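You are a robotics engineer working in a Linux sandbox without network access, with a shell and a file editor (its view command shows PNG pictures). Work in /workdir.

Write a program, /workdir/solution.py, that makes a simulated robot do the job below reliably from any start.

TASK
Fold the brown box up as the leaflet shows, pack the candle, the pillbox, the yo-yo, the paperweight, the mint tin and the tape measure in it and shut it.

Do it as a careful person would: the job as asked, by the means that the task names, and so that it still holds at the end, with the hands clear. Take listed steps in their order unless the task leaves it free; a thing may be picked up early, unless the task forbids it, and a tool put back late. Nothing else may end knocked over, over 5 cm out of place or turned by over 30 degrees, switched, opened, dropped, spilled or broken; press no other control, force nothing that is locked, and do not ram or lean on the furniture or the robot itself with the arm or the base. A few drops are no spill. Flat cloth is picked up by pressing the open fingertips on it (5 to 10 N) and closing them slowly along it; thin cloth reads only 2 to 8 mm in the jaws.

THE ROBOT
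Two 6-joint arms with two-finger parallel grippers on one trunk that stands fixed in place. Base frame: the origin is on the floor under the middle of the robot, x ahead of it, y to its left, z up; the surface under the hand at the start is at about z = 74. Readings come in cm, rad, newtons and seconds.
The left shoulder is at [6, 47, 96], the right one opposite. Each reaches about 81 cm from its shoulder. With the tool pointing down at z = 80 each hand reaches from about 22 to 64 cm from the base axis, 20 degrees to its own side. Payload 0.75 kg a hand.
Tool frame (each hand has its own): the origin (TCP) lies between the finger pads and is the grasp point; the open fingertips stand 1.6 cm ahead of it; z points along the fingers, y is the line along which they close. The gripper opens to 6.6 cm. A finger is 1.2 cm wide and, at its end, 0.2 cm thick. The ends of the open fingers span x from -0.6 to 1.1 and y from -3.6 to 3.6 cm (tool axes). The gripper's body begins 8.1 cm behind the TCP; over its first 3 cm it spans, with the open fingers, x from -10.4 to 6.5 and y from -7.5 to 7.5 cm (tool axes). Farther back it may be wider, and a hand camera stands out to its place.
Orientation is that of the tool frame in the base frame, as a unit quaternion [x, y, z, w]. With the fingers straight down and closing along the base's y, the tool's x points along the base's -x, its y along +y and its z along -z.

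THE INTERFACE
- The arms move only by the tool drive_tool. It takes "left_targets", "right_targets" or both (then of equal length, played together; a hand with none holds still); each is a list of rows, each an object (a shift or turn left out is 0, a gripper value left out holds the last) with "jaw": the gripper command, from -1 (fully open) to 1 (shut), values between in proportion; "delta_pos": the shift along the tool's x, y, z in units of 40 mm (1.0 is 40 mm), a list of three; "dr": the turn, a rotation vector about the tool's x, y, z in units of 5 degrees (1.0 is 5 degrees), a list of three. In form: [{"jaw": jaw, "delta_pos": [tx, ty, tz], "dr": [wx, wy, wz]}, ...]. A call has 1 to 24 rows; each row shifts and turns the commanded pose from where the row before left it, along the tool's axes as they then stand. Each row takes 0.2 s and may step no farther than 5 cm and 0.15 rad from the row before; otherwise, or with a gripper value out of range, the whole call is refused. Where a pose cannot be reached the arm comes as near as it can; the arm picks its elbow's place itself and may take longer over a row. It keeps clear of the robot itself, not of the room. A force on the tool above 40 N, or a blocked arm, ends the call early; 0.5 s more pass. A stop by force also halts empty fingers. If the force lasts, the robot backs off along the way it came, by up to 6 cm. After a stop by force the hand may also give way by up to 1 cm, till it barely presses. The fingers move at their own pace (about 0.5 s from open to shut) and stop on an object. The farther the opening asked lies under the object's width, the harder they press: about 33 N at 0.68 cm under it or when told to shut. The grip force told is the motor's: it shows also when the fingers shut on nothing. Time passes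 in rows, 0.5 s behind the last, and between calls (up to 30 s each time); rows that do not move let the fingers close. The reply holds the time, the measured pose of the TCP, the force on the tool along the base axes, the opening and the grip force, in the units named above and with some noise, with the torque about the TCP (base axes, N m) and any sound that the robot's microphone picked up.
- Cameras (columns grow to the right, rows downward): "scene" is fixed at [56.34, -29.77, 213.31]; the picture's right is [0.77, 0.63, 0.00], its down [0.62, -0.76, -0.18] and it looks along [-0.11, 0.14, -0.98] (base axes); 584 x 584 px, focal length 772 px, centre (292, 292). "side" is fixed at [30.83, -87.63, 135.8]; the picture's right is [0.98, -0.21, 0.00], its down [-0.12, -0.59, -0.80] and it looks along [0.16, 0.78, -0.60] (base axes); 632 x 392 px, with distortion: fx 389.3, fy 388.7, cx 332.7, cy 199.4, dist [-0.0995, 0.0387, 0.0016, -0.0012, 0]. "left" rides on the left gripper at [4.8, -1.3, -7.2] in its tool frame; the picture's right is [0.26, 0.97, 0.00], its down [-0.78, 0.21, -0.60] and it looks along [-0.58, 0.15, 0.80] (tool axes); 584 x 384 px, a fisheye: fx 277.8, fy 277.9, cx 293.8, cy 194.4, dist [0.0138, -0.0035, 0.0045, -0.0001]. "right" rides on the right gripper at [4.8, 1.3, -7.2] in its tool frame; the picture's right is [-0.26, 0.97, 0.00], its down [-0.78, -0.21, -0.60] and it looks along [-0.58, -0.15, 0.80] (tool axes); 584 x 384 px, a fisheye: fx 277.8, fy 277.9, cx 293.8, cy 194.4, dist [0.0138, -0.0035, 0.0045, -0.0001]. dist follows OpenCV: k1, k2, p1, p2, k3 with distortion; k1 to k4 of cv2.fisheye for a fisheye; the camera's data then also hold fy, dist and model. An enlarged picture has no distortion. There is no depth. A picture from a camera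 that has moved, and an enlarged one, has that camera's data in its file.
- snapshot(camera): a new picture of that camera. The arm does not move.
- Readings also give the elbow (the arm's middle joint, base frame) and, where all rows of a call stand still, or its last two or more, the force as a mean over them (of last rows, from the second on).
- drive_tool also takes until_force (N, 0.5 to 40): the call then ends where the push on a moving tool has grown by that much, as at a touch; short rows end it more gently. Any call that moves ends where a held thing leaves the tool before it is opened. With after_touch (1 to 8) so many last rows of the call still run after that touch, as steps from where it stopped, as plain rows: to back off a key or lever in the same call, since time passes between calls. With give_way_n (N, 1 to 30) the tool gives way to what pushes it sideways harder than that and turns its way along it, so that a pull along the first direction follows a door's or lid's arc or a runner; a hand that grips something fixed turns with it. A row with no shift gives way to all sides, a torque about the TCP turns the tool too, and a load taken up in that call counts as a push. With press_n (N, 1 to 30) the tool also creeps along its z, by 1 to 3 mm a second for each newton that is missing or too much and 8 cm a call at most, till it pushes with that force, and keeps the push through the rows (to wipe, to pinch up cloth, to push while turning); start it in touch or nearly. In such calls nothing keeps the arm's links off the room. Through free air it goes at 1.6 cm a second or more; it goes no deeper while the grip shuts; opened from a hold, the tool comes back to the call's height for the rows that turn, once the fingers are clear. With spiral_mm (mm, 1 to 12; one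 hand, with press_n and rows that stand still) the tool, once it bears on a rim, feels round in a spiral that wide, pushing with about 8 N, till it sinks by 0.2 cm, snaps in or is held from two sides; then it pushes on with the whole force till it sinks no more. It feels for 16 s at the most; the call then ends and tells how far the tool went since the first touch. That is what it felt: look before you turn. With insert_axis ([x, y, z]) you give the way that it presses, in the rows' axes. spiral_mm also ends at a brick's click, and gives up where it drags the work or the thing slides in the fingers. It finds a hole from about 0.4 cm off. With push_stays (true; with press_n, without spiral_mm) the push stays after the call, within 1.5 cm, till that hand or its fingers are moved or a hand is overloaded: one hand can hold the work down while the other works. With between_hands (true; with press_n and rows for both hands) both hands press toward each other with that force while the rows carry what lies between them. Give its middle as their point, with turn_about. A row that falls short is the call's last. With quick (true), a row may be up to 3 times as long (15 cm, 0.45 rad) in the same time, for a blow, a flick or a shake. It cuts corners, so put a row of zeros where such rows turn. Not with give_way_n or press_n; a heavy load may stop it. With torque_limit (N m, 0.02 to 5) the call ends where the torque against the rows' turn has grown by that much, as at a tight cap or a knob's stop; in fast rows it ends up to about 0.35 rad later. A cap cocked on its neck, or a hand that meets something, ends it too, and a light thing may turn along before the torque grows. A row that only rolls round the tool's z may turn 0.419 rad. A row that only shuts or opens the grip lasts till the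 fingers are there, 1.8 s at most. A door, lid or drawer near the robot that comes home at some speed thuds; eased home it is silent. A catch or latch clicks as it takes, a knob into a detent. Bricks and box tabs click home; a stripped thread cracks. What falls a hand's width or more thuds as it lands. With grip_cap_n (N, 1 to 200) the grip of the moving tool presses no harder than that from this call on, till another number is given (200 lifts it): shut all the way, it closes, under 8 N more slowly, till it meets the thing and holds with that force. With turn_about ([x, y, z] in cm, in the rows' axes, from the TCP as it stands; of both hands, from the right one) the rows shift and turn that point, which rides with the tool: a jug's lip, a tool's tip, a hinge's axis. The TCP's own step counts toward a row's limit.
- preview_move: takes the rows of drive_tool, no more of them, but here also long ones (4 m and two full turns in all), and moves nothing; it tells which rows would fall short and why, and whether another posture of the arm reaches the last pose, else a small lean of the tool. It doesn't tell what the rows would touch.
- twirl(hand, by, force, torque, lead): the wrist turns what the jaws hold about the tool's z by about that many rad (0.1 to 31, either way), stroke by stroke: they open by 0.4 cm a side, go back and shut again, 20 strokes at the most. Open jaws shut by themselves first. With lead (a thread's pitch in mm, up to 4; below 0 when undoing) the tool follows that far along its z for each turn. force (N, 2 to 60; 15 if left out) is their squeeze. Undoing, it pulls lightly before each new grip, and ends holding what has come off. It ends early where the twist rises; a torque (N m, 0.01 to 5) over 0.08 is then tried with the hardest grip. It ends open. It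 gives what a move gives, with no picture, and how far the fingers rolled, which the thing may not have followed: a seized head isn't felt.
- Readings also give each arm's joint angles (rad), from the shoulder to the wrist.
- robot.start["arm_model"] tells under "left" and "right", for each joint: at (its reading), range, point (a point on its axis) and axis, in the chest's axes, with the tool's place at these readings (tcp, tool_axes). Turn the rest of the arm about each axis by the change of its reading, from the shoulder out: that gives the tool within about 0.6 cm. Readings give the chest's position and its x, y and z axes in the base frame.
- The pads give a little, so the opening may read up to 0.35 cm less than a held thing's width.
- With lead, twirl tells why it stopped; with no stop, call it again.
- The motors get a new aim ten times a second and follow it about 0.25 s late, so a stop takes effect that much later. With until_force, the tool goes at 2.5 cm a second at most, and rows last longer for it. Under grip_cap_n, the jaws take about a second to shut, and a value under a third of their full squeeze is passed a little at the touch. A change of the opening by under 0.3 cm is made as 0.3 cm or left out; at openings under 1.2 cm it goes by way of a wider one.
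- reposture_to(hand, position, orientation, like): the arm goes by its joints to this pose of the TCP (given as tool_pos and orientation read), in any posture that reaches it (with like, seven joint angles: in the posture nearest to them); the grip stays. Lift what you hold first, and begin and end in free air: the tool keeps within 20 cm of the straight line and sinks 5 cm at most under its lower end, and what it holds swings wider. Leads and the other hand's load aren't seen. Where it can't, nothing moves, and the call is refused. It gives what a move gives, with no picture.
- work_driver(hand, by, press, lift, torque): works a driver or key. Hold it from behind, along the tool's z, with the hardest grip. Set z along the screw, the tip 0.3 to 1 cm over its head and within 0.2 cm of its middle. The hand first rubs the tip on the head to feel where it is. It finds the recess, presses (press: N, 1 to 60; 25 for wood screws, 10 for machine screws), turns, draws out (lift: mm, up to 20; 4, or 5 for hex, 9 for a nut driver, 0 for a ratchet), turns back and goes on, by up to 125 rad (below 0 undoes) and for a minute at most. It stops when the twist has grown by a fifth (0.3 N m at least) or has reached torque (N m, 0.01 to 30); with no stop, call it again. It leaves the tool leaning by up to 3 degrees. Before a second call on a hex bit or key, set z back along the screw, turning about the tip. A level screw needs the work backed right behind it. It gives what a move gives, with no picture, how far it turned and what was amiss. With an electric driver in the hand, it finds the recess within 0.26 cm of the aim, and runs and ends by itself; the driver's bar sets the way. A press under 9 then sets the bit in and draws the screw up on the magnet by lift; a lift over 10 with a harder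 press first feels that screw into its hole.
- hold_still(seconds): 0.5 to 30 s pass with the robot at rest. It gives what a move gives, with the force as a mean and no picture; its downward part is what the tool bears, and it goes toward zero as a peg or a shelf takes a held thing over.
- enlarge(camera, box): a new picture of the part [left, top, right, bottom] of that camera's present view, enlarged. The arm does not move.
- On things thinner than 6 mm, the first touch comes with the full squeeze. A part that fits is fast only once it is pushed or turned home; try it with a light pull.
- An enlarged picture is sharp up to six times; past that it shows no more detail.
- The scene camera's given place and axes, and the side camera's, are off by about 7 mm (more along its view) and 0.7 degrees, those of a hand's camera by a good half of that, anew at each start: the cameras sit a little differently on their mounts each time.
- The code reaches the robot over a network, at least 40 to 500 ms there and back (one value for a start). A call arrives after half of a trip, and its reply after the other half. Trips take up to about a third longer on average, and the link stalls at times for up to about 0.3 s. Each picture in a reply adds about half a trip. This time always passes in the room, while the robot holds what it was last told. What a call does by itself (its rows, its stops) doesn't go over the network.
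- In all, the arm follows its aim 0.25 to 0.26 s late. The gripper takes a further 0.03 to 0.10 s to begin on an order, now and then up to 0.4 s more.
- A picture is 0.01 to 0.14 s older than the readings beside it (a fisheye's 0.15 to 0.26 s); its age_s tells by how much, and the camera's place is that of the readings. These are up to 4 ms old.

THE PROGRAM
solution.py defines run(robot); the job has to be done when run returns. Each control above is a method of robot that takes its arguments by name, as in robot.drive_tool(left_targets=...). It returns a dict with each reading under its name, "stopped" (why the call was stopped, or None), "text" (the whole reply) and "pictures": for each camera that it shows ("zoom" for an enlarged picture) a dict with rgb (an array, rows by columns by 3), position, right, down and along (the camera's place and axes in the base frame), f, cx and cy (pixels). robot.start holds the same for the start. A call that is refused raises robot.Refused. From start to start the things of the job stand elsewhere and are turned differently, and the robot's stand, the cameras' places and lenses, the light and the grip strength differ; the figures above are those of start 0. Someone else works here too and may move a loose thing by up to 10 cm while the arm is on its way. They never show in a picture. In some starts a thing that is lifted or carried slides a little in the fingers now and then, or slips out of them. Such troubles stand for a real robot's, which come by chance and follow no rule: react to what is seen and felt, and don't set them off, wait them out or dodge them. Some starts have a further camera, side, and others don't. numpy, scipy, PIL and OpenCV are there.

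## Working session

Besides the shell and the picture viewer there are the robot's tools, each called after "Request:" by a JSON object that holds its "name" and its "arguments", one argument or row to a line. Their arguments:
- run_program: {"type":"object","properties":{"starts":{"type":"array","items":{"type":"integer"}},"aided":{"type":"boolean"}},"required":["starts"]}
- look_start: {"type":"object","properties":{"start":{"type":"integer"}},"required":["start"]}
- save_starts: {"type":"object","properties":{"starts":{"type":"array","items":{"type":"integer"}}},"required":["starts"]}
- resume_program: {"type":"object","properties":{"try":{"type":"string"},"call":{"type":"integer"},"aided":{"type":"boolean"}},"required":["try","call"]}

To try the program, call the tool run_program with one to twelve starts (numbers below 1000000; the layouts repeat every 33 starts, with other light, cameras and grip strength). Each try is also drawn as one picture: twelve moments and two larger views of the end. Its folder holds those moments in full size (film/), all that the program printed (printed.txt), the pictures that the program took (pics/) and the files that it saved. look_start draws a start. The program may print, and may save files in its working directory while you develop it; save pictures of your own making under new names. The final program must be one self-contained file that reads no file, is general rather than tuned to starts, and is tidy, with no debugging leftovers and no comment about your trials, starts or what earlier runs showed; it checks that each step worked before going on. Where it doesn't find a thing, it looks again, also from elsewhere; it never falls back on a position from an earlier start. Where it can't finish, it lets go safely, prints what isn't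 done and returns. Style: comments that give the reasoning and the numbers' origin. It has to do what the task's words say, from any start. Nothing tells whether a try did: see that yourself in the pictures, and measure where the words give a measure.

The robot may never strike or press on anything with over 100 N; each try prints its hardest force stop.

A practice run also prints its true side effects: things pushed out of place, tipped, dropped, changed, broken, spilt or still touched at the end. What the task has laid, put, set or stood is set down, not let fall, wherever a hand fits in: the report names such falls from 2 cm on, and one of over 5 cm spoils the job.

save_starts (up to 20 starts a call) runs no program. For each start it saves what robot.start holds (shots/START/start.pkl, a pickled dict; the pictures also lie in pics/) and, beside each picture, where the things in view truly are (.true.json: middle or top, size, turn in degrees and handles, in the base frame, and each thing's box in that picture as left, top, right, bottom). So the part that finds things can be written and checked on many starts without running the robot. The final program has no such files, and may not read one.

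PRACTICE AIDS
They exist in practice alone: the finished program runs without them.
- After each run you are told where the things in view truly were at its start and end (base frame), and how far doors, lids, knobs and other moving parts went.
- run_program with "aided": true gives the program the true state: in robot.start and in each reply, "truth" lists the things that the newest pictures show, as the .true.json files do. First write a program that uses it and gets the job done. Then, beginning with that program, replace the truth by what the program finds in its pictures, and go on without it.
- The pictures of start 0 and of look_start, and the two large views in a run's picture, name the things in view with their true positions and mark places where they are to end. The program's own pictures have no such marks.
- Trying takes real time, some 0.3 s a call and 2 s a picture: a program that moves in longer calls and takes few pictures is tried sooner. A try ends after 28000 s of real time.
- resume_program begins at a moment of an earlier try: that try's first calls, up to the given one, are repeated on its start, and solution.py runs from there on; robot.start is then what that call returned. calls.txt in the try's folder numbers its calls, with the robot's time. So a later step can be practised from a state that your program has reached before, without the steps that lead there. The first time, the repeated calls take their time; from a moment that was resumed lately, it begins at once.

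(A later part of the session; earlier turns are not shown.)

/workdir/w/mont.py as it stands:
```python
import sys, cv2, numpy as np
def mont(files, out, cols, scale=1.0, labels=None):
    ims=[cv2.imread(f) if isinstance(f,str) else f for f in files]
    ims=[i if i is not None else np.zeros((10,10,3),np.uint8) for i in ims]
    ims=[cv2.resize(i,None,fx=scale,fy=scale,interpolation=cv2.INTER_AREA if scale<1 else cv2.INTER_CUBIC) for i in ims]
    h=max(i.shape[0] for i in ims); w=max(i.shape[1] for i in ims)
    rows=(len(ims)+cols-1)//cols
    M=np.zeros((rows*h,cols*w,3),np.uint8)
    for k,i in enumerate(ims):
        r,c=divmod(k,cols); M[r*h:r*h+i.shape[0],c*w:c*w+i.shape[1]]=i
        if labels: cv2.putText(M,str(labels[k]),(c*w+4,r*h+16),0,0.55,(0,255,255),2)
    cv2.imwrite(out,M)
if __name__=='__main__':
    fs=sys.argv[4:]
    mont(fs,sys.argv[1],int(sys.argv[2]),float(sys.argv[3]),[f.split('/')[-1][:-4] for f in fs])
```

Request:
{"name": "run_program", "arguments": {
  "starts": [0],
  "aided": true
}}

```text
start 0: the program ran to its end; ended at 23 s after 31 calls; force stops 0; side effects: none; picture: runs/005_start0/film.png
truly, at the start (base frame, cm): brown box middle [41.4, -15.2, 74.1], turned -172.0 degrees; candle middle [34.2, 22.2, 76.2], turned -90.0 degrees; brown box inside top [41.5, -15.3, 74.3], turned -172.0 degrees; pillbox middle [34.2, 13.2, 75.8], turned -90.0 degrees; yo-yo middle [43.2, 22.1, 76.2], turned -90.0 degrees; paperweight middle [43.2, 13.1, 75.9], turned -90.0 degrees; mint tin middle [52.2, 22.1, 75.7], turned -90.0 degrees; tape measure middle [51.9, 13.1, 75.7], turned -90.0 degrees; blue kit board middle [43.2, 17.6, 74.4], turned -90.0 degrees; brown box right front ear middle [27.7, -5.7,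 74.1], turned to -0.0 degrees (shut 90.0, open 0.0); brown box wall top middle [39.7, -1.8, 74.1], turned to -0.0 degrees (shut 90.0, open 0.0); brown box front wall middle [40.0, -4.3, 74.1], turned to -0.0 degrees (shut 90.0, open 0.0); brown box inner wall middle [39.3, 0.8, 74.1], turned to 0.0 degrees (shut 90.0, open 0.0); brown box right side middle [29.1, -16.8, 74.1], turned to 0.0 degrees (shut 90.0, open 0.0); brown box left front ear middle [52.3, -2.4, 74.1], turned to -0.0 degrees (shut 90.0, open 0.0); brown box right back ear middle [30.6, -27.6, 74.1], turned to 0.0 degrees (shut 90.0, open 0.0)
truly, at the end (base frame, cm): brown box middle [41.4, -15.2, 74.1], turned -172.0 degrees; candle middle [34.2, 22.2, 76.2], turned -90.0 degrees; brown box inside top [41.5, -15.3, 74.3], turned -172.0 degrees; pillbox middle [34.2, 13.2, 75.8], turned -90.0 degrees; yo-yo middle [43.2, 22.1, 76.2], turned -90.0 degrees; paperweight middle [43.2, 13.1, 75.9], turned -90.0 degrees; mint tin middle [52.2, 22.1, 75.7], turned -90.0 degrees; tape measure middle [51.9, 13.1, 75.7], turned -90.0 degrees; brown box wall top middle [39.7, -1.8, 74.1], turned to -0.0 degrees (shut 90.0, open 0.0); brown box inner wall middle [39.3, 0.8, 74.1], turned to 0.0 degrees (shut 90.0, open 0.0); brown box front wall middle [40.0, -4.3, 74.1], turned to -0.0 degrees (shut 90.0, open 0.0); brown box right front ear middle [27.7, -5.7, 74.1], turned to -0.0 degrees (shut 90.0, open 0.0); brown box right side middle [29.1, -16.8, 74.1], turned to 0.0 degrees (shut 90.0, open 0.0); brown box left front ear middle [52.3, -2.4, 74.1], turned to -0.0 degrees (shut 90.0, open 0.0); blue kit board middle [43.2, 17.6, 74.4], turned -90.0 degrees; brown box left side middle [53.8, -13.5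, 74.1], turned to 0.0 degrees (shut 90.0, open 0.0)
truly, parts that move: brown box right front ear turns from 90 (shut) to 0 (open) degrees: -0 at the start, -0 to -0 on the way, -0 at the end; brown box wall top turns from 90 (shut) to 0 (open) degrees: -0 at the start, -0 to -0 on the way, -0 at the end; brown box front wall turns from 90 (shut) to 0 (open) degrees: -0 at the start, -0 to -0 on the way, -0 at the end; brown box inner wall turns from 90 (shut) to 0 (open) degrees: 0 at the start, 0 to 0 on the way, 0 at the end; brown box right side turns from 90 (shut) to 0 (open) degrees: 0 at the start, 0 to 0 on the way, 0 at the end; brown box left front ear turns from 90 (shut) to 0 (open) degrees: -0 at the start, -0 to -0 on the way, -0 at the end; brown box right back ear turns from 90 (shut) to 0 (open) degrees: 0 at the start, 0 to 0 on the way, 0 at the end; brown box left side turns from 90 (shut) to 0 (open) degrees: 0 at the start, 0 to 0 on the way, 0 at the end
op_z': [74.9, 76.7]}, {'name': 'yo-yo', 'centre': [43.2, 22.1, 76.2], 'size': [5.0, 5.0, 2.6], 'yaw': -90.0, 'tilt': 0, 'foot_top_z': [74.9, 77.5]}, {'name': 'paperweight', 'centre': [43.2, 13.1, 75.9], 'size': [5.2, 4.5, 2.0], 'yaw': -90.0, 'tilt': 0, 'foot_top_z': [74.9, 76.9]}, {'name': 'mint tin', 'centre': [52.2, 22.1, 75.7], 'size': [4.2, 5.6, 1.7], 'yaw': -90.0, 'tilt': 0, 'foot_top_z': [74.9, 76.6]}, {'name': 'tape measure', 'centre': [51.9, 13.1, 75.7], 'size': [5.0, 5.5, 1.7], 'yaw': -90.0, 'tilt': 0, 'foot_top_z': [74.9, 76.6]}, {'name': 'brown box wall top', 'centre': [39.7, -1.8, 74.1], 'moves': 'turns', 'axis': [0.99, 0.13, 0.0], 'pivot': [39.7, -2.1, 74.1], 'now': -0.0, 'shut_open': [90.0, 0.0]}, {'name': 'brown box inner wall', 'centre': [39.3, 0.8, 74.1], 'handles': [[39.1, 2.2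, 74.1]], 'moves': 'turns', 'axis': [0.99, 0.13, 0.0], 'pivot': [39.6, -1.4, 74.1], 'now': 0.0, 'shut_open': [90.0, 0.0]}, {'name': 'brown box front wall', 'centre': [40.0, -4.3, 74.1], 'moves': 'turns', 'axis': [0.99, 0.13, 0.0], 'pivot': [40.3, -6.6, 74.1], 'now': -0.0, 'shut_open': [90.0, 0.0]}, {'name': 'brown box right front ear', 'centre': [27.7, -5.7, 74.1], 'handles': [[27.8, -3.5, 74.1]], 'moves': 'turns', 'axis': [0.99, 0.13, 0.0], 'pivot': [28.0, -8.6, 74.1], 'now': -0.0, 'shut_open': [90.0, 0.0]}, {'name': 'brown box right side', 'centre': [29.1, -16.8, 74.1], 'moves': 'turns', 'axis': [-0.13, 0.99, 0.0], 'pivot': [31.4, -16.5, 74.1], 'now': 0.0, 'shut_open': [90.0, 0.0]}, {'name': 'brown box left front ear', 'centre': [52.3, -2.4, 74.1], 'handles': [[51.0, -0.4, 74.1]], 'moves': 'turns', 'axis': [0.99, 0.13, 0.0], 'pivot': [52.7, -5.3, 74.1], 'now': -0.0, 'shut_open': [90.0, 0.0]}, {'name': 'blue kit board', 'centre': [43.2, 17.6, 74.4], 'size': [19.0, 28.0, 0.9], 'yaw': -90.0, 'tilt': 0, 'foot_top_z': [74.0, 74.9]}, {'name': 'brown box left side', 'centre': [53.8, -13.5, 74.1], 'moves': 'turns', 'axis': [0.13, -0.99, 0.0], 'pivot': [51.5, -13.8, 74.1], 'now': 0.0, 'shut_open': [90.0, 0.0]}], 'pictures': {}}
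hold 22.9 [33.43, -1.53, 96.5] [-0.002, 1.0, -0.004, -0.003] [-8.5, -15.7, -4.8] None []
taken
dict_keys(['stopped', 'text', 'taken', 'truth', 'pictures'])
2.57 times; it has an f, cx and cy of its own
{'position': array([ 28.73,  -0.21, 103.67]), 'right': array([ 0.2531,  0.9674, -0.0094]), 'down': array([ 0.7796, -0.1982,  0.5942]), 'along': array([ 0.5728, -0.1577, -0.8043]), 'f': 714.3, 'cx': 271.9, 'cy': 398.8, 'age_s': 0.24}
1798413200.9853163
```

```bash
cd /workdir; d=$(ls -d runs/* | tail -1); cat $d/printed.txt | cut -c1-700 | head -70; ls $d/pics | head -50
```

```text
time_s: 0.8
left_tool_pos: [39.39, 27.99, 105.01]
left_orientation: [0.0, 1.0, 0.004, -0.007]
left_ft_force: [1.2, 0.0, 1.2]
left_mean force: [0.79, -0.54, 0.9]
left_moment: [0.04, 0.23, -0.04]
left_width: 6.59
left_finger_force: 0.0
left_joint angles: [0.517, 0.094, 0.0, 1.489, 0.002, 1.576, 0.515]
left_elbow: [13.61, 42.7, 125.3]
right_tool_pos: [28.69, -2.85, 106.8]
right_orientation: [-0.002, 1.0, -0.009, -0.004]
right_ft_force: [-5.9, -10.8, -6.8]
right_mean force: [-4.65, -9.31, -5.76]
right_moment: [0.2, -0.17, -0.02]
right_width: 6.59
right_finger_force: 0.0
right_joint angles: [1.096, 0.579, 0.0, 0.689, 0.0, 1.894, 1.093]
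right_elbow: [15.79, -27.99, 117.8]
right joints allow a turn about the tool's z of: [1.92, -4.014]
chest position: [-0.01, 0.01, 95.99]
chest axes: [[1.0, 0.0, 0.0], [0.0, 1.0, 0.0], [0.0, 0.0, 1.0]]
dict_keys(['stopped', 'text', 'time_s', 'left_tool_pos', 'left_orientation', 'left_ft_force', 'left_mean force', 'left_moment', 'left_width', 'left_finger_force', 'left_joint angles', 'left_elbow', 'right_tool_pos', 'right_orientation', 'right_ft_force', 'right_mean force', 'right_moment', 'right_width', 'right_finger_force', 'right_joint angles', 'right_elbow', "right joints allow a turn about the tool's z of", 'chest position', 'chest axes', 'truth', 'pictures'])
0 0.8 [28.69, -2.85, 106.8] [-0.002, 1.0, -0.009, -0.004] [-5.9, -10.8, -6.8] None []
still 1.6 [28.69, -2.85, 106.81] [-0.002, 1.0, -0.009, -0.004] [-5.9, -10.4, -5.8] None []
still 2.4 [28.69, -2.84, 106.81] [-0.002, 1.0, -0.009, -0.004] [-4.8, -9.8, -6.4] None []
still 3.2 [28.69, -2.84, 106.82] [-0.002, 1.0, -0.009, -0.004] [-4.4, -9.5, -5.9] None []
x+4 4.0 [32.84, -2.96, 106.98] [0.003, 1.0, -0.007, -0.004] [-7.0, -10.8, -4.5] None []
x+4 5.0 [33.08, -2.83, 106.96] [-0.001, 1.0, -0.005, -0.004] [-4.0, -4.7, 0.2] None []
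x+4 5.8 [33.31, -2.92, 106.97] [-0.001, 1.0, -0.004, -0.003] [-2.9, -4.3, 0.5] None []
z-4 6.8 [33.48, -2.7, 101.7] [-0.002, 1.0, -0.015, -0.01] [13.8, 22.5, 6.3] None []
z-4 7.6 [33.38, -2.88, 97.74] [-0.002, 1.0, -0.015, -0.01] [12.0, 19.5, 2.1] None []
z-4 8.4 [33.31, -2.99, 94.07] [-0.002, 1.0, -0.013, -0.009] [10.7, 16.0, 0.4] None []
z+.2 9.2 [33.31, -3.0, 93.99] [-0.002, 1.0, -0.013, -0.009] [9.9, 18.0, 0.2] None []
z+.2 10.0 [33.24, -3.09, 94.01] [-0.002, 1.0, -0.015, -0.01] [3.2, 6.5, -2.7] None []
z+.2 10.8 [33.22, -3.13, 94.16] [-0.002, 1.0, -0.017, -0.01] [-0.6, 1.4, -5.9] None []
z+.2 11.6 [33.26, -3.09, 94.4] [-0.002, 1.0, -0.015, -0.01] [0.5, -0.2, -5.1] None []
z+.2 12.4 [33.23, -3.11, 94.56] [-0.002, 1.0, -0.016, -0.01] [1.5, 0.4, -5.3] None []
z+.2 13.2 [33.23, -3.12, 94.71] [-0.002, 1.0, -0.016, -0.01] [-0.1, 0.7, -6.1] None []
z+.2 14.0 [33.22, -3.14, 94.78] [-0.002, 1.0, -0.017, -0.01] [1.1, 1.9, -5.5] None []
z+.2 14.8 [33.25, -3.07, 95.17] [-0.002, 1.0, -0.015, -0.01] [2.2, 3.3, -3.6] None []
y+.2 15.6 [33.34, -2.96, 95.57] [-0.002, 1.0, -0.012, -0.008] [-3.4, -3.0, -4.9] None []
y+.2 16.4 [33.46, -2.81, 95.97] [-0.002, 1.0, -0.009, -0.006] [-5.9, -9.7, -3.9] None []
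y+.2 17.2 [33.45, -2.58, 96.39] [-0.002, 1.0, -0.005, -0.003] [-8.9, -14.8, -4.6] None []
y+.2 18.0 [33.45, -2.41, 96.43] [-0.002, 1.0, -0.004, -0.003] [-9.1, -15.3, -4.1] None []
y+.2 18.8 [33.44, -2.19, 96.49] [-0.002, 1.0, -0.004, -0.003] [-9.3, -15.0, -4.5] None []
y+.2 19.6 [33.44, -2.01, 96.46] [-0.001, 1.0, -0.005, -0.003] [-8.4, -15.6, -4.4] None []
y+.2 20.4 [33.46, -1.8, 96.48] [-0.001, 1.0, -0.004, -0.003] [-9.1, -15.5, -3.7] None []
y+.2 21.2 [33.43, -1.55, 96.49] [-0.001, 1.0, -0.004, -0.003] [-9.9, -16.6, -4.0] None []
{'stopped': None, 'text': 'right hand would fall short: row 2 (row 2: the arm is stretched; short by 71.3 cm and 0.0 rad; no clear posture reaches the last pose from here)', 'right hand would fall short': 'row 2 (row 2: the arm is stretched; short by 71.3 cm and 0.0 rad; no clear posture reaches the last pose from here)', 'truth': [{'name': 'brown box', 'centre': [41.4, -15.2, 74.1], 'size': [20.3, 17.3, 0.3], 'yaw': -172.0, 'tilt': 0, 'foot_top_z': [74.0, 74.3]}, {'name': 'candle', 'centre': [34.2, 22.2, 76.2], 'size': [4.6, 4.6, 2.6], 'yaw': -90.0, 'tilt': 0, 'foot_top_z': [74.9, 77.5]}, {'name': 'brown box inside', 'top': [41.5, -15.3, 74.3], 'size': [17.6, 13.6], 'yaw': -172.0}, {'name':
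hold 22.9 [33.43, -1.53, 96.5] [-0.002, 1.0, -0.004, -0.003] [-8.5, -15.7, -4.8] None []
taken
dict_keys(['stopped', 'text', 'taken', 'truth', 'pictures'])
2.57 times; it has an f, cx and cy of its own
{'position': array([ 28.73,  -0.21, 103.67]), 'right': array([ 0.2531,  0.9674, -0.0094]), 'down': array([ 0.7796, -0.1982,  0.5942]), 'along': array([ 0.5728, -0.1577, -0.8043]), 'f': 714.3, 'cx': 271.9, 'cy': 398.8, 'age_s': 0.24}
1798413200.9853163
000_left.json
000_left.png
000_right.json
000_right.png
000_scene.json
000_scene.png
000_side.json
000_side.png
033_side.json
033_side.png
034_zoom.json
034_zoom.png
035_zoom.json
035_zoom.png
```

```bash
cd /workdir; d=runs/005_start0; python3 w/mont.py w/m.png 2 1.0 $d/pics/034_zoom.png $d/pics/035_zoom.png $d/pics/000_right.png $d/pics/000_left.png; python3 -c "
import cv2; print(cv2.imread('runs/005_start0/film.png').shape, cv2.imread('runs/005_start0/film/05_10s.png') is None)"; ls $d/film
```

```text
(1000, 1280, 3) True
00_0s.png
01_0s.png
02_6s.png
03_6s.png
04_11s.png
05_11s.png
06_16s.png
07_16s.png
08_23s.png
09_23s.png
10_23s.png
11_23s.png[ WARN:0@0.035] global loadsave.cpp:275 findDecoder imread_('runs/005_start0/film/05_10s.png'): can't open/read file: check file path/integrity
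```

View /workdir/w/m.png

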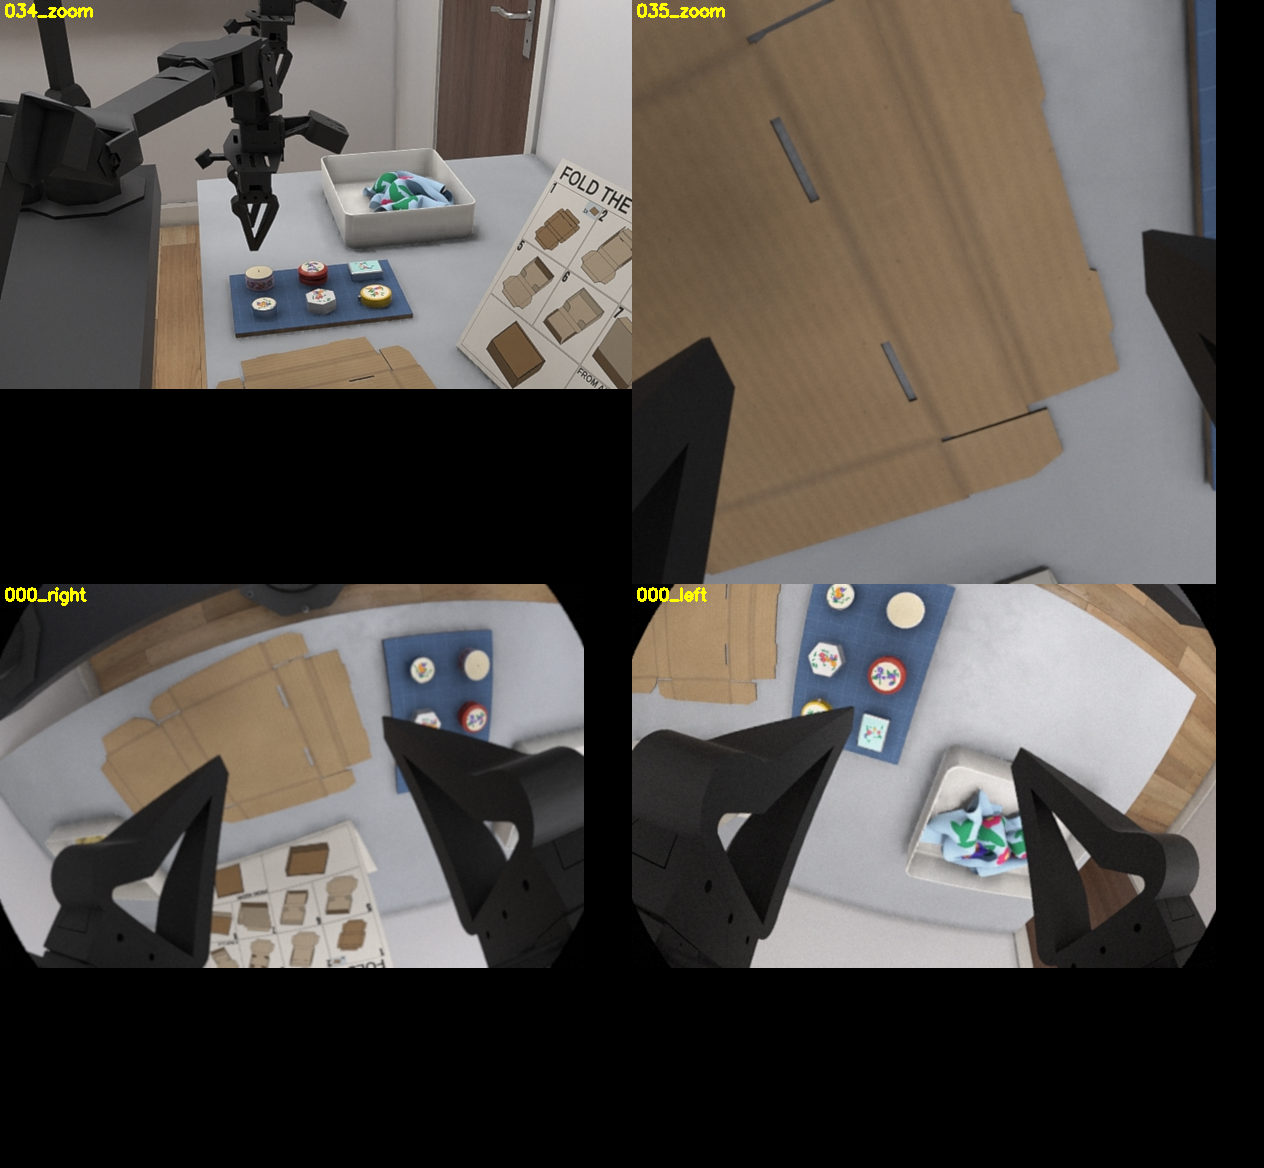

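```bash
cd /workdir
cat > w/kin.py <<'E'
import numpy as np
from scipy.spatial.transform import Rotation as Rot
def rx(a): c,s=np.cos(a),np.sin(a); return np.array([[1,0,0],[0,c,-s],[0,s,c]])
def ry(a): c,s=np.cos(a),np.sin(a); return np.array([[c,0,s],[0,1,0],[-s,0,c]])
def rz(a): c,s=np.cos(a),np.sin(a); return np.array([[c,-s,0],[s,c,0],[0,0,1]])
SG={'right':1,'left':-1}
LIM=np.array([[-3.05,3.05],[-1.815,1.2217],[.035,3.1],[-3.05,3.05],[-1.83,2.199],[-3.05,3.05]])
def chain(h,q):
    s=SG[h]; p=np.array([6,-47.*s,96]); R=rz(s*q[0]); P=[p];A=[np.array([0,0,s])]
    P.append(p);A.append(R[:,1]); R=R@ry(q[1]); p=p+R@[6,0,30]
    P.append(p);A.append(R[:,1]); R=R@ry(q[2]); p=p+R@[0,0,30]
    P.append(p);A.append(s*R[:,2]); R=R@rz(s*q[3])
    P.append(p);A.append(R[:,1]); R=R@ry(q[4])
    P.append(p);A.append(s*R[:,2]); R=R@rz(s*q[5]); p=p+R@[0,0,19.97]
    return p,R,np.array(P),np.array(A)
def fk(h,q): return chain(h,q)[:2]
def jac(h,q):
    p,R,P,A=chain(h,q); return np.r_[np.cross(A,p-P).T,A.T]
def ik(h,p,R):
    s=SG[h]; w=p-R[:,2]*19.97-[6,-47.*s,96]; a=np.arctan2(w[1],w[0]); r=np.hypot(w[0],w[1]); d=np.hypot(r,w[2]); L=np.hypot(6,30)
    if d>L+30: return None
    el=np.arccos((d*d-L*L-900)/(2*L*30)); up=np.arctan2(r,w[2])-np.arctan2(30*np.sin(el),L+30*np.cos(el)); o=np.arctan2(6,30)
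    q1=up-o; q2=el+o; M=(rz(a)@ry(q1+q2)).T@R
    q4=np.arccos(np.clip(M[2,2],-1,1)); q3=np.arctan2(M[1,2],M[0,2]); q5=np.arctan2(M[2,1],-M[2,0])
    return np.array([s*a,q1,q2,s*q3,q4,s*q5])
def six(q): return np.array(q)[[0,1,3,4,5,6]]
E
python3 - <<'E'
import sys,pickle; sys.path.insert(0,'/workdir/w')
from kin import *
for i in range(4):
  s=pickle.load(open(f'/workdir/shots/{i}/start.pkl','rb'))
  for h in SG:
    q=six(s['arm_model'][h]['at']); p,R=fk(h,q)
    print(np.round(p-s[h+'_tool_pos'],2),np.round(Rot.from_matrix(R.T@Rot.from_quat(s[h+'_orientation']).as_matrix()).as_rotvec(),4),np.round(ik(h,p,R)-q,4))
E
cat > w/lib0.py <<'E'
import pickle
DOWN=np.diag([-1.,1,-1])
def rotv(v): return Rot.from_rotvec(v).as_matrix()
def logm(R): return Rot.from_matrix(R).as_rotvec()
class Rob:
    def __init__(s,robot):
        s.robot=robot; s.r=robot.start; s.log=[]
        s.cmd={h:s.meas(h) for h in SG}; s.jaw={h:None for h in SG}; s.truth={}; s.pics=[]
        s.see(robot.start)
    def see(s,r):
        for x in r.get('truth',[]): s.truth[x['name']]=x
    def meas(s,h): return np.array(s.r[h+'_tool_pos']),Rot.from_quat(s.r[h+'_orientation']).as_matrix()
    def rows(s,h,poses):
        p,R=s.cmd[h]; out=[]
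        for P,Q in poses:
            row={'delta_pos':list(R.T@(P-p)/4),'dr':list(logm(R.T@Q)/np.radians(5))}
            if s.jaw[h] is not None: row['jaw']=s.jaw[h]
            out.append(row); p,R=P,Q
        s.cmd[h]=(p,R); return out
    def play(s,paths,**kw):
        n=len(next(iter(paths.values())))
        for i in range(0,n,24):
            s.r=s.robot.drive_tool(**{h+'_targets':s.rows(h,v[i:i+24]) for h,v in paths.items()},**kw)
            s.log.append(dict(cmd=dict(s.cmd),r={k:v for k,v in s.r.items() if k not in('truth','pictures')}))
            if s.r['stopped']: print('STOP',s.r['stopped']); return False
        return True
    def move(s,goals,step=2.5,turn=.12,still=0,**kw):
        n=1
        for h,(P,Q) in goals.items():
            p,R=s.cmd[h]; n=max(n,int(np.ceil(np.linalg.norm(P-p)/step)),int(np.ceil(np.linalg.norm(logm(R.T@Q))/turn)))
        paths={}
        for h,(P,Q) in goals.items():
            p,R=s.cmd[h]; w=logm(R.T@Q)
            paths[h]=[(p+(np.array(P)-p)*k/n,R@rotv(w*k/n)) for k in list(range(1,n+1))+[n]*still]
        return s.play(paths,**kw)
    def pic(s,cam,box=None,tag=''):
        r=s.robot.snapshot(camera=cam) if box is None else s.robot.enlarge(camera=cam,box=[int(b) for b in box])
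        s.see(r); p=r['pictures'][cam if box is None else 'zoom']
        s.pics.append(dict(cam=cam,tag=tag,p=p,log=len(s.log),r={k:v for k,v in s.r.items() if k not in('truth','pictures')},truth=r.get('truth')))
        return p
    def save(s): pickle.dump(dict(log=s.log,pics=s.pics),open('log.pkl','wb'))
    def angles(s): return {n[10:]:x['now'] for n,x in s.truth.items() if 'now' in x and abs(x['now'])>.5}
def tool(z,y):
    z=np.array(z,float); z/=np.linalg.norm(z); y=np.array(y,float); y-=z*(y@z); y/=np.linalg.norm(y)
    return np.c_[np.cross(y,z),y,z]
E
cat > w/e1.py <<'E'
def run(robot):
    b=Rob(robot); rng=np.random.default_rng(0)
    b.jaw={'left':-1,'right':-1}
    b.move({'left':(np.array([35,30.,100]),DOWN)})
    h='right'
    for k in range(22):
        while True:
            p=np.array([rng.uniform(30,52),rng.uniform(-32,0),rng.uniform(80,90)])
            R=rotv(np.r_[rng.normal(size=2)*.3,0])@rz(rng.uniform(-.7,1.8))@DOWN
            q=ik(h,p,R)
            if q is not None and (q>LIM[:,0]+.1).all() and (q<LIM[:,1]-.1).all() and R[2,2]<-.8 and q[2]>.6: break
        b.move({h:(p,R)})
        b.pic(h)
        for j in range(4):
            d=rng.normal(size=3); d*=rng.choice([.1,.3,1,2])/np.linalg.norm(d)
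            b.move({h:(b.cmd[h][0]+d,R)},step=1)
        b.move({h:b.cmd[h]},still=4)
        b.pic(h)
    b.save()
E
cat w/kin.py w/lib0.py w/e1.py > solution.py
```

```text
[ 0.02  0.03 -0.01] [-0.0004  0.     -0.    ] [ 0.  0.  0.  0. -0.  0.]
[ 0.03 -0.02 -0.01] [-0.0015 -0.001  -0.0016] [ 0. -0.  0.  0.  0.  0.]
[ 0.01  0.02 -0.02] [ 0.0012 -0.0013 -0.0002] [ 0. -0.  0.  0.  0.  0.]
[ 0.03 -0.02 -0.01] [ 0.0005 -0.001   0.    ] [ 0.  0.  0.  0. -0.  0.]
[ 0.02  0.03 -0.02] [ 0.0002 -0.0019  0.0001] [ 0. -0.  0.  0.  0.  0.]
[ 0.03 -0.04  0.02] [-0.0002 -0.0005 -0.0013] [ 0. -0.  0. -0.  0.  0.]
[0.04 0.03 0.  ] [ 0.0008 -0.0013  0.0017] [ 0.  0.  0.  0. -0.  0.]
[ 0.01 -0.03 -0.01] [-0.001  -0.0008  0.0008] [ 0.  0. -0. -0.  0.  0.]
```

Request:
{"name": "run_program", "arguments": {
  "starts": [0],
  "aided": true
}}

```text
start 0: the program ran to its end; ended at 194 s after 177 calls; force stops 0; side effects: none; picture: runs/006_start0/film.png
truly, at the start (base frame, cm): brown box middle [41.4, -15.2, 74.1], turned -172.0 degrees; candle middle [34.2, 22.2, 76.2], turned -90.0 degrees; brown box inside top [41.5, -15.3, 74.3], turned -172.0 degrees; pillbox middle [34.2, 13.2, 75.8], turned -90.0 degrees; yo-yo middle [43.2, 22.1, 76.2], turned -90.0 degrees; paperweight middle [43.2, 13.1, 75.9], turned -90.0 degrees; mint tin middle [52.2, 22.1, 75.7], turned -90.0 degrees; tape measure middle [51.9, 13.1, 75.7], turned -90.0 degrees; blue kit board middle [43.2, 17.6, 74.4], turned -90.0 degrees; brown box right front ear middle [27.7, -5.7, 74.1], turned to -0.0 degrees (shut 90.0, open 0.0); brown box wall top middle [39.7, -1.8, 74.1], turned to -0.0 degrees (shut 90.0, open 0.0); brown box front wall middle [40.0, -4.3, 74.1],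 turned to -0.0 degrees (shut 90.0, open 0.0); brown box inner wall middle [39.3, 0.8, 74.1], turned to 0.0 degrees (shut 90.0, open 0.0); brown box right side middle [29.1, -16.8, 74.1], turned to 0.0 degrees (shut 90.0, open 0.0); brown box left front ear middle [52.3, -2.4, 74.1], turned to -0.0 degrees (shut 90.0, open 0.0); brown box right back ear middle [30.6, -27.6, 74.1], turned to 0.0 degrees (shut 90.0, open 0.0)
truly, at the end (base frame, cm): brown box middle [41.4, -15.2, 74.1], turned -172.0 degrees; candle middle [34.2, 22.2, 76.2], turned -90.0 degrees; brown box inside top [41.5, -15.3, 74.3], turned -172.0 degrees; pillbox middle [34.2, 13.2, 75.8], turned -90.0 degrees; yo-yo middle [43.2, 22.1, 76.2], turned -90.0 degrees; paperweight middle [43.2, 13.1, 75.9], turned -90.0 degrees; mint tin middle [52.2, 22.1, 75.7], turned -90.0 degrees; tape measure middle [51.9, 13.1, 75.7], turned -90.0 degrees; brown box back wall middle [42.9, -26.0, 74.1], turned to -0.0 degrees (shut 90.0, open 0.0); brown box lid middle [44.3, -36.3, 74.1], turned to 0.0 degrees (shut 90.0, open 0.0); brown box right back ear middle [30.6, -27.6, 74.1], turned to 0.0 degrees (shut 90.0, open 0.0); brown box left back ear middle [55.2, -24.3, 74.1], turned to 0.0 degrees (shut 90.0, open 0.0); brown box right side middle [29.1, -16.8, 74.1], turned to 0.0 degrees (shut 90.0, open 0.0); brown box right lid wing middle [33.0, -38.1, 74.1], turned to 0.0 degrees (shut 90.0, open 0.0); brown box left lid wing middle [55.7, -35.1, 74.1], turned to 0.0 degrees (shut 90.0, open 0.0); brown box left side middle [53.8, -13.5, 74.1], turned to 0.0 degrees (shut 90.0, open 0.0)
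truly, parts that move: brown box right front ear turns from 90 (shut) to 0 (open) degrees: -0 at the start, -0 to -0 on the way, -0 at the end; brown box wall top turns from 90 (shut) to 0 (open) degrees: -0 at the start, -0 to -0 on the way, -0 at the end; brown box front wall turns from 90 (shut) to 0 (open) degrees: -0 at the start, -0 to -0 on the way, -0 at the end; brown box inner wall turns from 90 (shut) to 0 (open) degrees: 0 at the start, 0 to 0 on the way, 0 at the end; brown box right side turns from 90 (shut) to 0 (open) degrees: 0 at the start, 0 to 0 on the way, 0 at the end; brown box left front ear turns from 90 (shut) to 0 (open) degrees: -0 at the start, -0 to -0 on the way, -0 at the end; brown box right back ear turns from 90 (shut) to 0 (open) degrees: 0 at the start, 0 to 0 on the way, 0 at the end; brown box back wall turns from 90 (shut) to 0 (open) degrees: -0 at the start, -0 to -0 on the way, -0 at the end
```

```bash
cd /workdir; d=$(ls -d runs/* | tail -1); ls $d; python3 - $d <<'E'
import sys,pickle; sys.path.insert(0,'/workdir/w')
from kin import *
np.set_printoptions(precision=2,suppress=True,linewidth=200)
L=pickle.load(open(sys.argv[1]+'/log.pkl','rb'))['log']
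h='right'; qo=None
for l in L[1:32]:
    p,R=l['cmd'][h]; r=l['r']; qc=ik(h,p,R); q=six(r[h+'_joint angles'])
    if qo is None: qo=qc
    print(p,np.array(r[h+'_tool_pos'])-p,'dq',np.round((q-qc)*1000).astype(int),'mv',np.round((qc-qo)*1000).astype(int),r[h+'_ft_force']); qo=qc
E
```

```text
calls.txt
film
film.png
log.pkl
pics
printed.txt
solution.py
[ 44.01 -23.37  80.41] [0.04 0.43 0.51] dq [ 2 -6 -9 14  7 -8] mv [0 0 0 0 0 0] [0.6, 0.8, 4.0]
[ 44.75 -22.83  80.01] [-0.23  0.21  0.15] dq [  1  -6   3  15  -2 -10] mv [  1  31 -40   1   9   0] [-8.9, -5.7, 2.2]
[ 44.24 -22.79  78.08] [0.15 0.36 0.59] dq [  0  -9 -10  22   7 -17] mv [  7  33  25  -9 -57  18] [2.3, 1.1, 4.0]
[ 44.22 -22.88  78.03] [0.13 0.42 0.51] dq [  1  -6 -11  20   7 -16] mv [-1  0  3  0 -3 -1] [1.5, 1.2, 3.7]
[ 43.68 -22.17  79.82] [-0.17  0.06 -0.76] dq [ -3  21  -8  19   0 -15] mv [ 21 -41  -3   1  45  17] [6.8, 4.5, -7.5]
[ 43.68 -22.17  79.82] [-0.17  0.05 -0.73] dq [ -3  21  -8  19   0 -15] mv [0 0 0 0 0 0] [7.7, 3.8, -7.0]
[ 30.62 -28.02  86.71] [ 0.09  0.23 -0.25] dq [  1  14 -10   8   1 -15] mv [ -98 -332  281  355  399 1012] [8.0, 4.8, -3.6]
[ 29.45 -29.47  85.99] [-0.    0.22 -0.15] dq [  1  13 -11   9   7  -9] mv [-21 -30  75   1 -40 -31] [8.6, 5.6, -2.9]
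[ 28.48 -29.68  85.83] [ 0.08  0.09 -0.12] dq [ -4  11  -9   8   7 -12] mv [  9 -21  38   5 -17   3] [8.7, 3.7, -3.2]
[ 28.72 -29.58  85.99] [-0.24  0.02 -0.23] dq [ -1   6   5   9  -2 -13] mv [ -1   3 -11  -1   8   2] [2.1, -0.2, -4.5]
[ 28.7  -29.44  86.25] [-0.3  -0.1  -0.34] dq [ -4  10   5   9   1 -14] mv [ 4 -5 -5  0  9  6] [0.5, 0.3, -7.3]
[ 28.7  -29.44  86.25] [-0.27 -0.07 -0.31] dq [ -4  10   3   9   1 -14] mv [0 0 0 0 0 0] [1.5, -0.3, -6.7]
[ 42.57 -21.7   85.94] [-0.31  0.04  0.23] dq [ 2 -8  7  4  1  1] mv [   -8   306  -477    35   -57 -1281] [-9.2, -4.7, 1.1]
[ 42.72 -21.51  86.12] [-0.23  0.01  0.26] dq [ 0 -8  5  6  2 -4] mv [  2   3 -12  -2   8   5] [-10.9, -6.0, 1.2]
[ 43.28 -23.42  86.11] [0.06 0.24 0.13] dq [ 2  2 -7  7  1  0] mv [-45 -10  18   1   4 -46] [4.8, 1.8, 0.7]
[ 44.16 -25.14  86.64] [-0.24  0.05 -0.39] dq [-1  7  4 10 -1 -8] mv [-45  -7  -9  -3  26 -38] [-1.4, 0.0, -2.2]
[ 44.3  -25.38  86.51] [-0.32  0.17 -0.22] dq [ 2  4  4 10  0 -8] mv [-6  3  0  0 -1 -7] [-1.4, -0.5, -1.6]
[ 44.3  -25.38  86.51] [-0.27  0.13 -0.2 ] dq [ 0  4  3 10  0 -9] mv [0 0 0 0 0 0] [-3.0, -1.3, -2.1]
[ 38.9  -25.65  80.91] [0.17 0.36 0.46] dq [ -3 -10  -5  16  -3 -14] mv [ 206   77   81 -363   10  942] [-1.2, -1.1, 2.9]
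[ 39.63 -25.04  81.2 ] [-0.2   0.1   0.21] dq [  0 -10   8  11  -5  -8] mv [  2  18 -46   2  28  -1] [-8.4, -6.8, 1.9]
[ 39.64 -24.98  81.28] [-0.17  0.09  0.19] dq [-1 -7  5 11 -3 -9] mv [ 1 -1 -2  0  3  1] [-8.6, -5.6, 0.5]
[ 39.37 -24.2   80.72] [-0.18  0.01  0.25] dq [-2 -9  5  7  3 -8] mv [18 18 -8  3 -8 17] [-8.4, -6.2, 3.2]
[ 40.22 -24.15  82.53] [-0.43  0.06 -0.52] dq [ 4  8  9  7 -7 -5] mv [-10 -17 -45   0  61 -14] [-3.1, -1.5, -4.9]
[ 40.22 -24.15  82.53] [-0.33  0.12 -0.41] dq [ 4  8  4  7 -4 -5] mv [0 0 0 0 0 0] [-2.6, -1.0, -3.1]
[41.64 -6.85 84.15] [-0.31  0.03  0.21] dq [ 2 -9  8 13 -2 -1] mv [ 404  321 -581 -441  211 -133] [-9.2, -13.6, 1.9]
[42.01 -6.05 83.68] [-0.06  0.05  0.3 ] dq [ 0 -5 -2  6  4 -1] mv [  2  42 -65   3  21 -10] [-8.4, -15.1, 0.6]
[41.66 -4.15 83.15] [ 0.08 -0.02  0.32] dq [-3 -3 -4  4  3 -4] mv [  23   73 -124    8   55   -6] [-9.3, -16.6, 2.1]
[41.49 -4.09 83.39] [ 0.12 -0.03  0.16] dq [ -4   2 -10   3   8  -5] mv [ 3 -5  1  1  5  1] [-8.5, -14.5, 0.5]
[40.91 -5.42 82.01] [-0.19 -0.05 -0.99] dq [ -1  27 -18  10  11  -7] mv [ -3 -44 135  -9 -81  42] [11.6, 18.9, -5.3]
[40.91 -5.42 82.01] [-0.21 -0.1  -1.03] dq [ -1  25 -12  10   7  -7] mv [0 0 0 0 0 0] [9.6, 17.7, -5.4]
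[30.89 -8.58 86.14] [ 0.07 -0.03 -0.46] dq [ -4  16  -9   6   6 -10] mv [ -13 -518  719  386 -520 2202] [7.7, 10.8, -3.3]
```

```bash
cd /workdir; d=runs/006_start0; python3 w/mont.py w/m.png 3 1.0 $(ls $d/pics/*right.png | sed -n '2~4p' | head -9)
```

```text
(no output)
```

View /workdir/w/m.png

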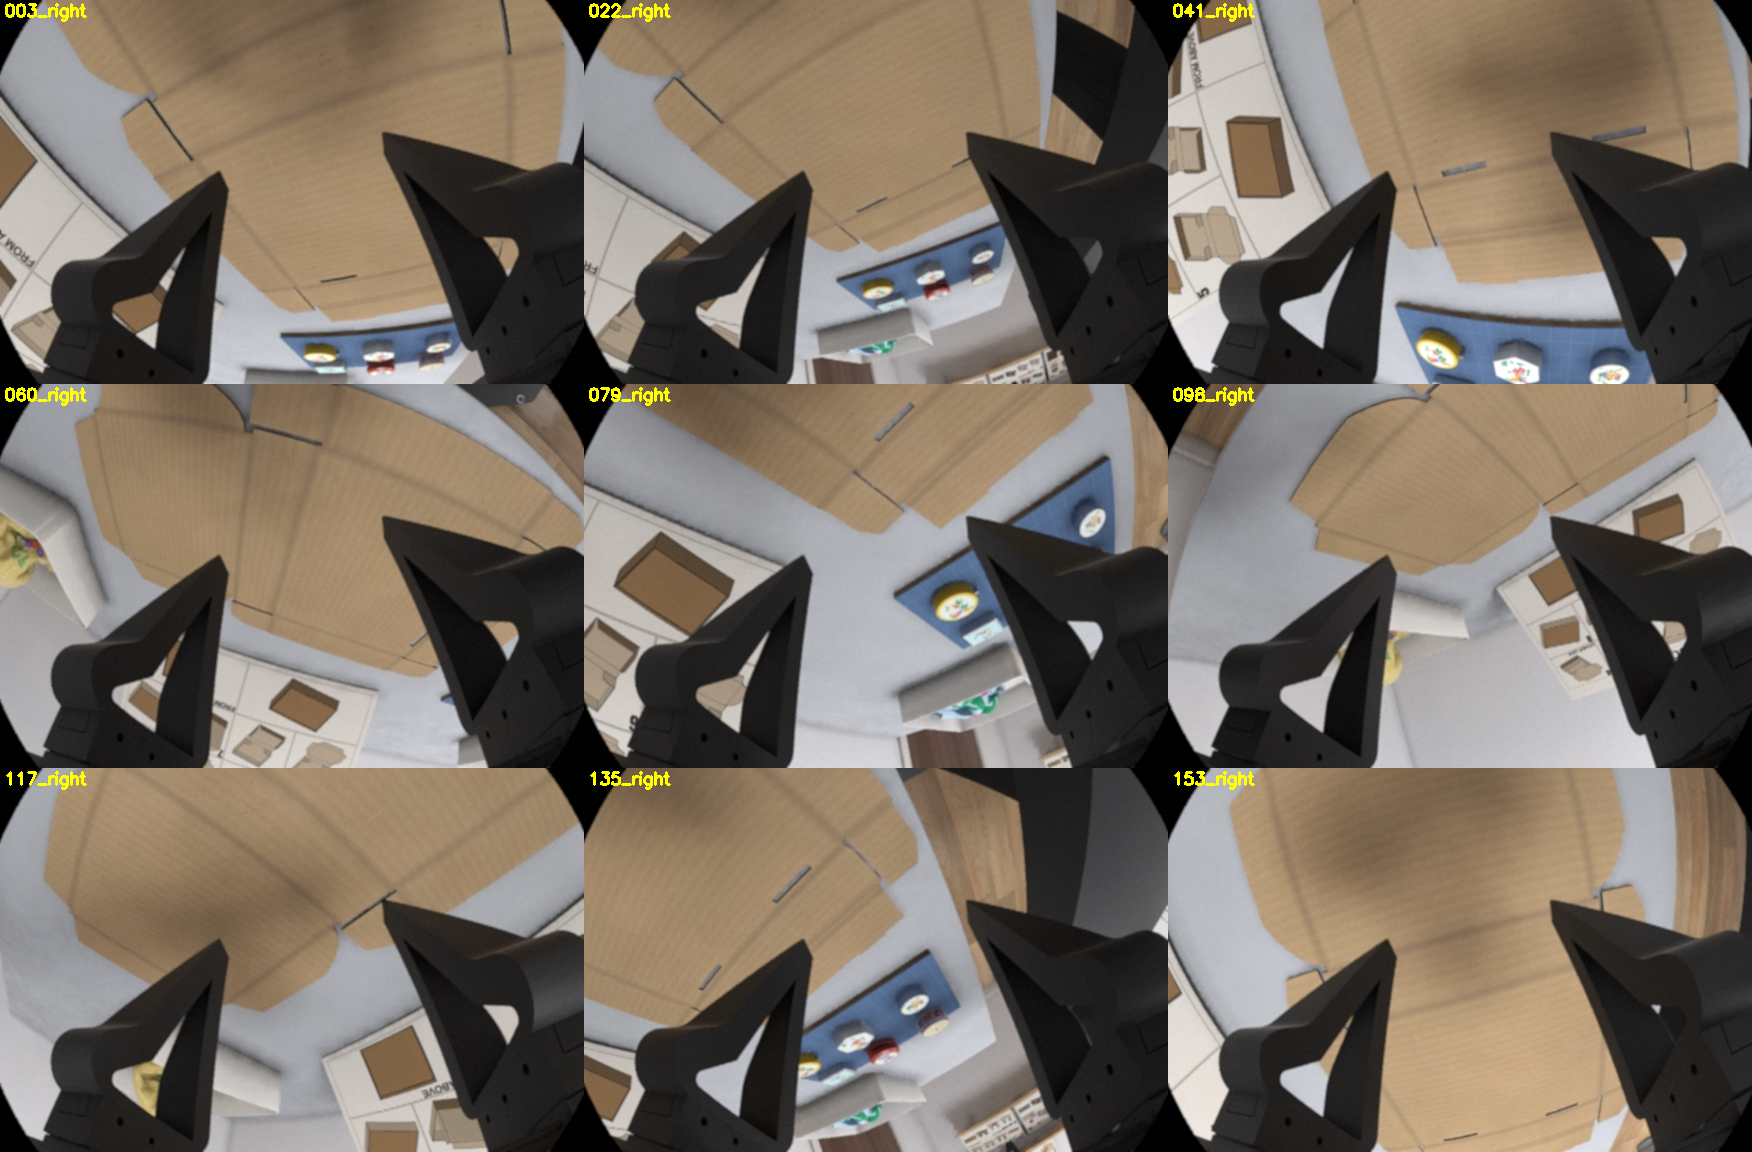

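```bash
cd /workdir; cat > w/outl.py <<'E'
import numpy as np,cv2
from scipy.ndimage import map_coordinates
from scipy.optimize import least_squares
im=cv2.imread('w/blank.png').astype(float); B=(im[...,2]-im[...,0])
half=[(0,18.25),(3.95,18.25),(4.15,18.55),(7.2,18.55),(7.4,18.25),(9.65,18.25),(9.88,13.83),(9.88,13.3),(10.33,13.3),(10.33,9.3),(10.15,8.5),(10.5,8.5),(10.5,14.25),(13.55,14.25),(14.55,12.45),(14.55,8.4),(14.7,8.4),(14.7,-8.4),(14.55,-8.4),(14.55,-11.7),(13.6,-13.65),(10.5,-13.65),(10.5,-8.4),(10.2,-8.4),(10.2,-13.3),(9.85,-13.3),(9.85,-13.9),(10.6,-14.15),(11.5,-14.85),(12.5,-16.1),(13.45,-18.0),(13.45,-27.6),(9.85,-28.95),(9.85,-29.7),(9.25,-29.7),(8.05,-33.4),(0,-33.4)]
half=np.array(half,float); segs=[(half[i],half[i+1]) for i in range(len(half)-1)]
sl=np.array([(3.8,8.2),(3.8,7.75),(7.5,7.75),(7.5,8.2),(3.8,8.2)]); segs+=[(sl[i],sl[i+1]) for i in range(4)]
S=[]
for k,(a,b) in enumerate(segs):
    L=np.linalg.norm(b-a); t=(b-a)/L; n=np.array([-t[1],t[0]])
    for s in (1,-1):
        for u in (np.linspace(.15,.85,max(3,int(L*3)))): S.append((k,u,(a+(b-a)*u)*[s,1],n*[s,1]))
P=np.array([s[2] for s in S]); N=np.array([s[3] for s in S]); K=np.array([s[0] for s in S]); U=np.array([s[1] for s in S])
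def H(h,P):
    q=np.c_[P,np.ones(len(P))]@np.r_[h,1].reshape(3,3).T; return q[:,:2]/q[:,2:]
h=np.array([25,0,462,0,-25,560,0,0.])
ds=np.linspace(-.25,.25,51)
for it in range(4):
    pr=np.array([map_coordinates(B,H(h,P+N*d)[:,::-1].T,order=1) for d in ds]).T
    g=-(pr[:,4:]-pr[:,:-4]); w=np.clip(g-g.max(1,keepdims=True)*.6,0,None); off=(w*ds[2:-2]).sum(1)/(w.sum(1)+1e-9); ok=g.max(1)>12
    Q=H(h,P+N*off[:,None])
    def res(x):
        Hi=np.linalg.inv(np.r_[x,1].reshape(3,3)); q=np.c_[Q,np.ones(len(Q))]@Hi.T; return (((q[:,:2]/q[:,2:]-P)*N).sum(1))[ok]
    if it<3: h=least_squares(res,h,loss='soft_l1',f_scale=.03,x_scale='jac').x
print(h)
for k,(a,b) in enumerate(segs):
    m=(K==k)&ok
    if m.sum()>2: c=np.polyfit(U[m],off[m],1); print(a,b,'off %.2f %.2f  sd %.2f'%(c[1],c.sum(),off[m].std()))
# creases
for name,pts,n in [('y',np.c_[np.linspace(-3,3,60),np.zeros(60)],[0,1])]:
    ys=np.arange(-31,16,.04); G=im.sum(2); pr=np.array([map_coordinates(G,H(h,pts+[5,y])[:,::-1].T,order=1).mean() for y in ys])
    for y0 in (13.83,13.16,8.65,-8.65,-13.2,-29.6):
        m=abs(ys-y0)<.35; print(y0,ys[m][pr[m].argmin()])
E
python3 w/outl.py
```

```text
[ 2.50724892e+01  2.16114669e-01  4.61340008e+02  1.88137386e-01
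 -2.50146768e+01  5.58477190e+02 -1.64694075e-05  1.57329833e-05]
[ 0.   18.25] [ 3.95 18.25] off -0.02 -0.01  sd 0.00
[ 3.95 18.25] [ 4.15 18.55] off 0.07 0.05  sd 0.01
[ 4.15 18.55] [ 7.2  18.55] off -0.01 -0.02  sd 0.00
[ 7.2  18.55] [ 7.4  18.25] off -0.03 -0.02  sd 0.00
[ 7.4  18.25] [ 9.65 18.25] off -0.02 -0.02  sd 0.00
[ 9.65 18.25] [ 9.88 13.83] off -0.03 0.04  sd 0.02
[ 9.88 13.83] [ 9.88 13.3 ] off 0.03 0.04  sd 0.01
[ 9.88 13.3 ] [10.33 13.3 ] off 0.01 0.01  sd 0.00
[10.33 13.3 ] [10.33  9.3 ] off 0.01 0.01  sd 0.00
[10.33  9.3 ] [10.15  8.5 ] off -0.03 0.10  sd 0.05
[10.15  8.5 ] [10.5  8.5] off 0.15 -0.15  sd 0.10
[10.5  8.5] [10.5  14.25] off -0.02 -0.02  sd 0.01
[10.5  14.25] [13.55 14.25] off 0.01 0.01  sd 0.00
[13.55 14.25] [14.55 12.45] off -0.03 -0.12  sd 0.02
[14.55 12.45] [14.55  8.4 ] off -0.04 -0.03  sd 0.00
[14.55  8.4 ] [14.7  8.4] off 0.03 0.03  sd 0.00
[14.7  8.4] [14.7 -8.4] off 0.00 0.01  sd 0.01
[14.7 -8.4] [14.55 -8.4 ] off 0.09 0.10  sd 0.00
[14.55 -8.4 ] [ 14.55 -11.7 ] off -0.04 -0.04  sd 0.00
[ 14.55 -11.7 ] [ 13.6  -13.65] off -0.05 -0.07  sd 0.01
[ 13.6  -13.65] [ 10.5  -13.65] off 0.03 0.03  sd 0.00
[ 10.5  -13.65] [10.5 -8.4] off -0.02 -0.02  sd 0.01
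[10.5 -8.4] [10.2 -8.4] off 0.10 0.07  sd 0.01
[10.2 -8.4] [ 10.2 -13.3] off -0.01 -0.01  sd 0.00
[ 10.2 -13.3] [  9.85 -13.3 ] off 0.08 0.08  sd 0.01
[  9.85 -13.3 ] [  9.85 -13.9 ] off -0.04 -0.02  sd 0.01
[  9.85 -13.9 ] [ 10.6  -14.15] off -0.04 0.03  sd 0.02
[ 10.6  -14.15] [ 11.5  -14.85] off 0.01 0.02  sd 0.01
[ 11.5  -14.85] [ 12.5 -16.1] off 0.02 -0.04  sd 0.02
[ 12.5 -16.1] [ 13.45 -18.  ] off -0.03 0.00  sd 0.01
[ 13.45 -18.  ] [ 13.45 -27.6 ] off -0.00 0.00  sd 0.00
[ 13.45 -27.6 ] [  9.85 -28.95] off -0.03 0.06  sd 0.02
[  9.85 -28.95] [  9.85 -29.7 ] off -0.01 -0.00  sd 0.01
[  9.85 -29.7 ] [  9.25 -29.7 ] off -0.04 0.10  sd 0.05
[  9.25 -29.7 ] [  8.05 -33.4 ] off 0.02 0.03  sd 0.00
[  8.05 -33.4 ] [  0.  -33.4] off -0.01 -0.01  sd 0.00
[3.8 8.2] [3.8  7.75] off -0.03 -0.04  sd 0.00
[3.8  7.75] [7.5  7.75] off 0.04 0.04  sd 0.00
[7.5  7.75] [7.5 8.2] off 0.03 0.03  sd 0.00
[7.5 8.2] [3.8 8.2] off -0.06 -0.06  sd 0.00
13.83 13.919999999999042
13.16 13.239999999999057
8.65 8.719999999999153
-8.65 -8.680000000000476
-13.2 -13.280000000000378
-29.6 -29.64000000000003
```

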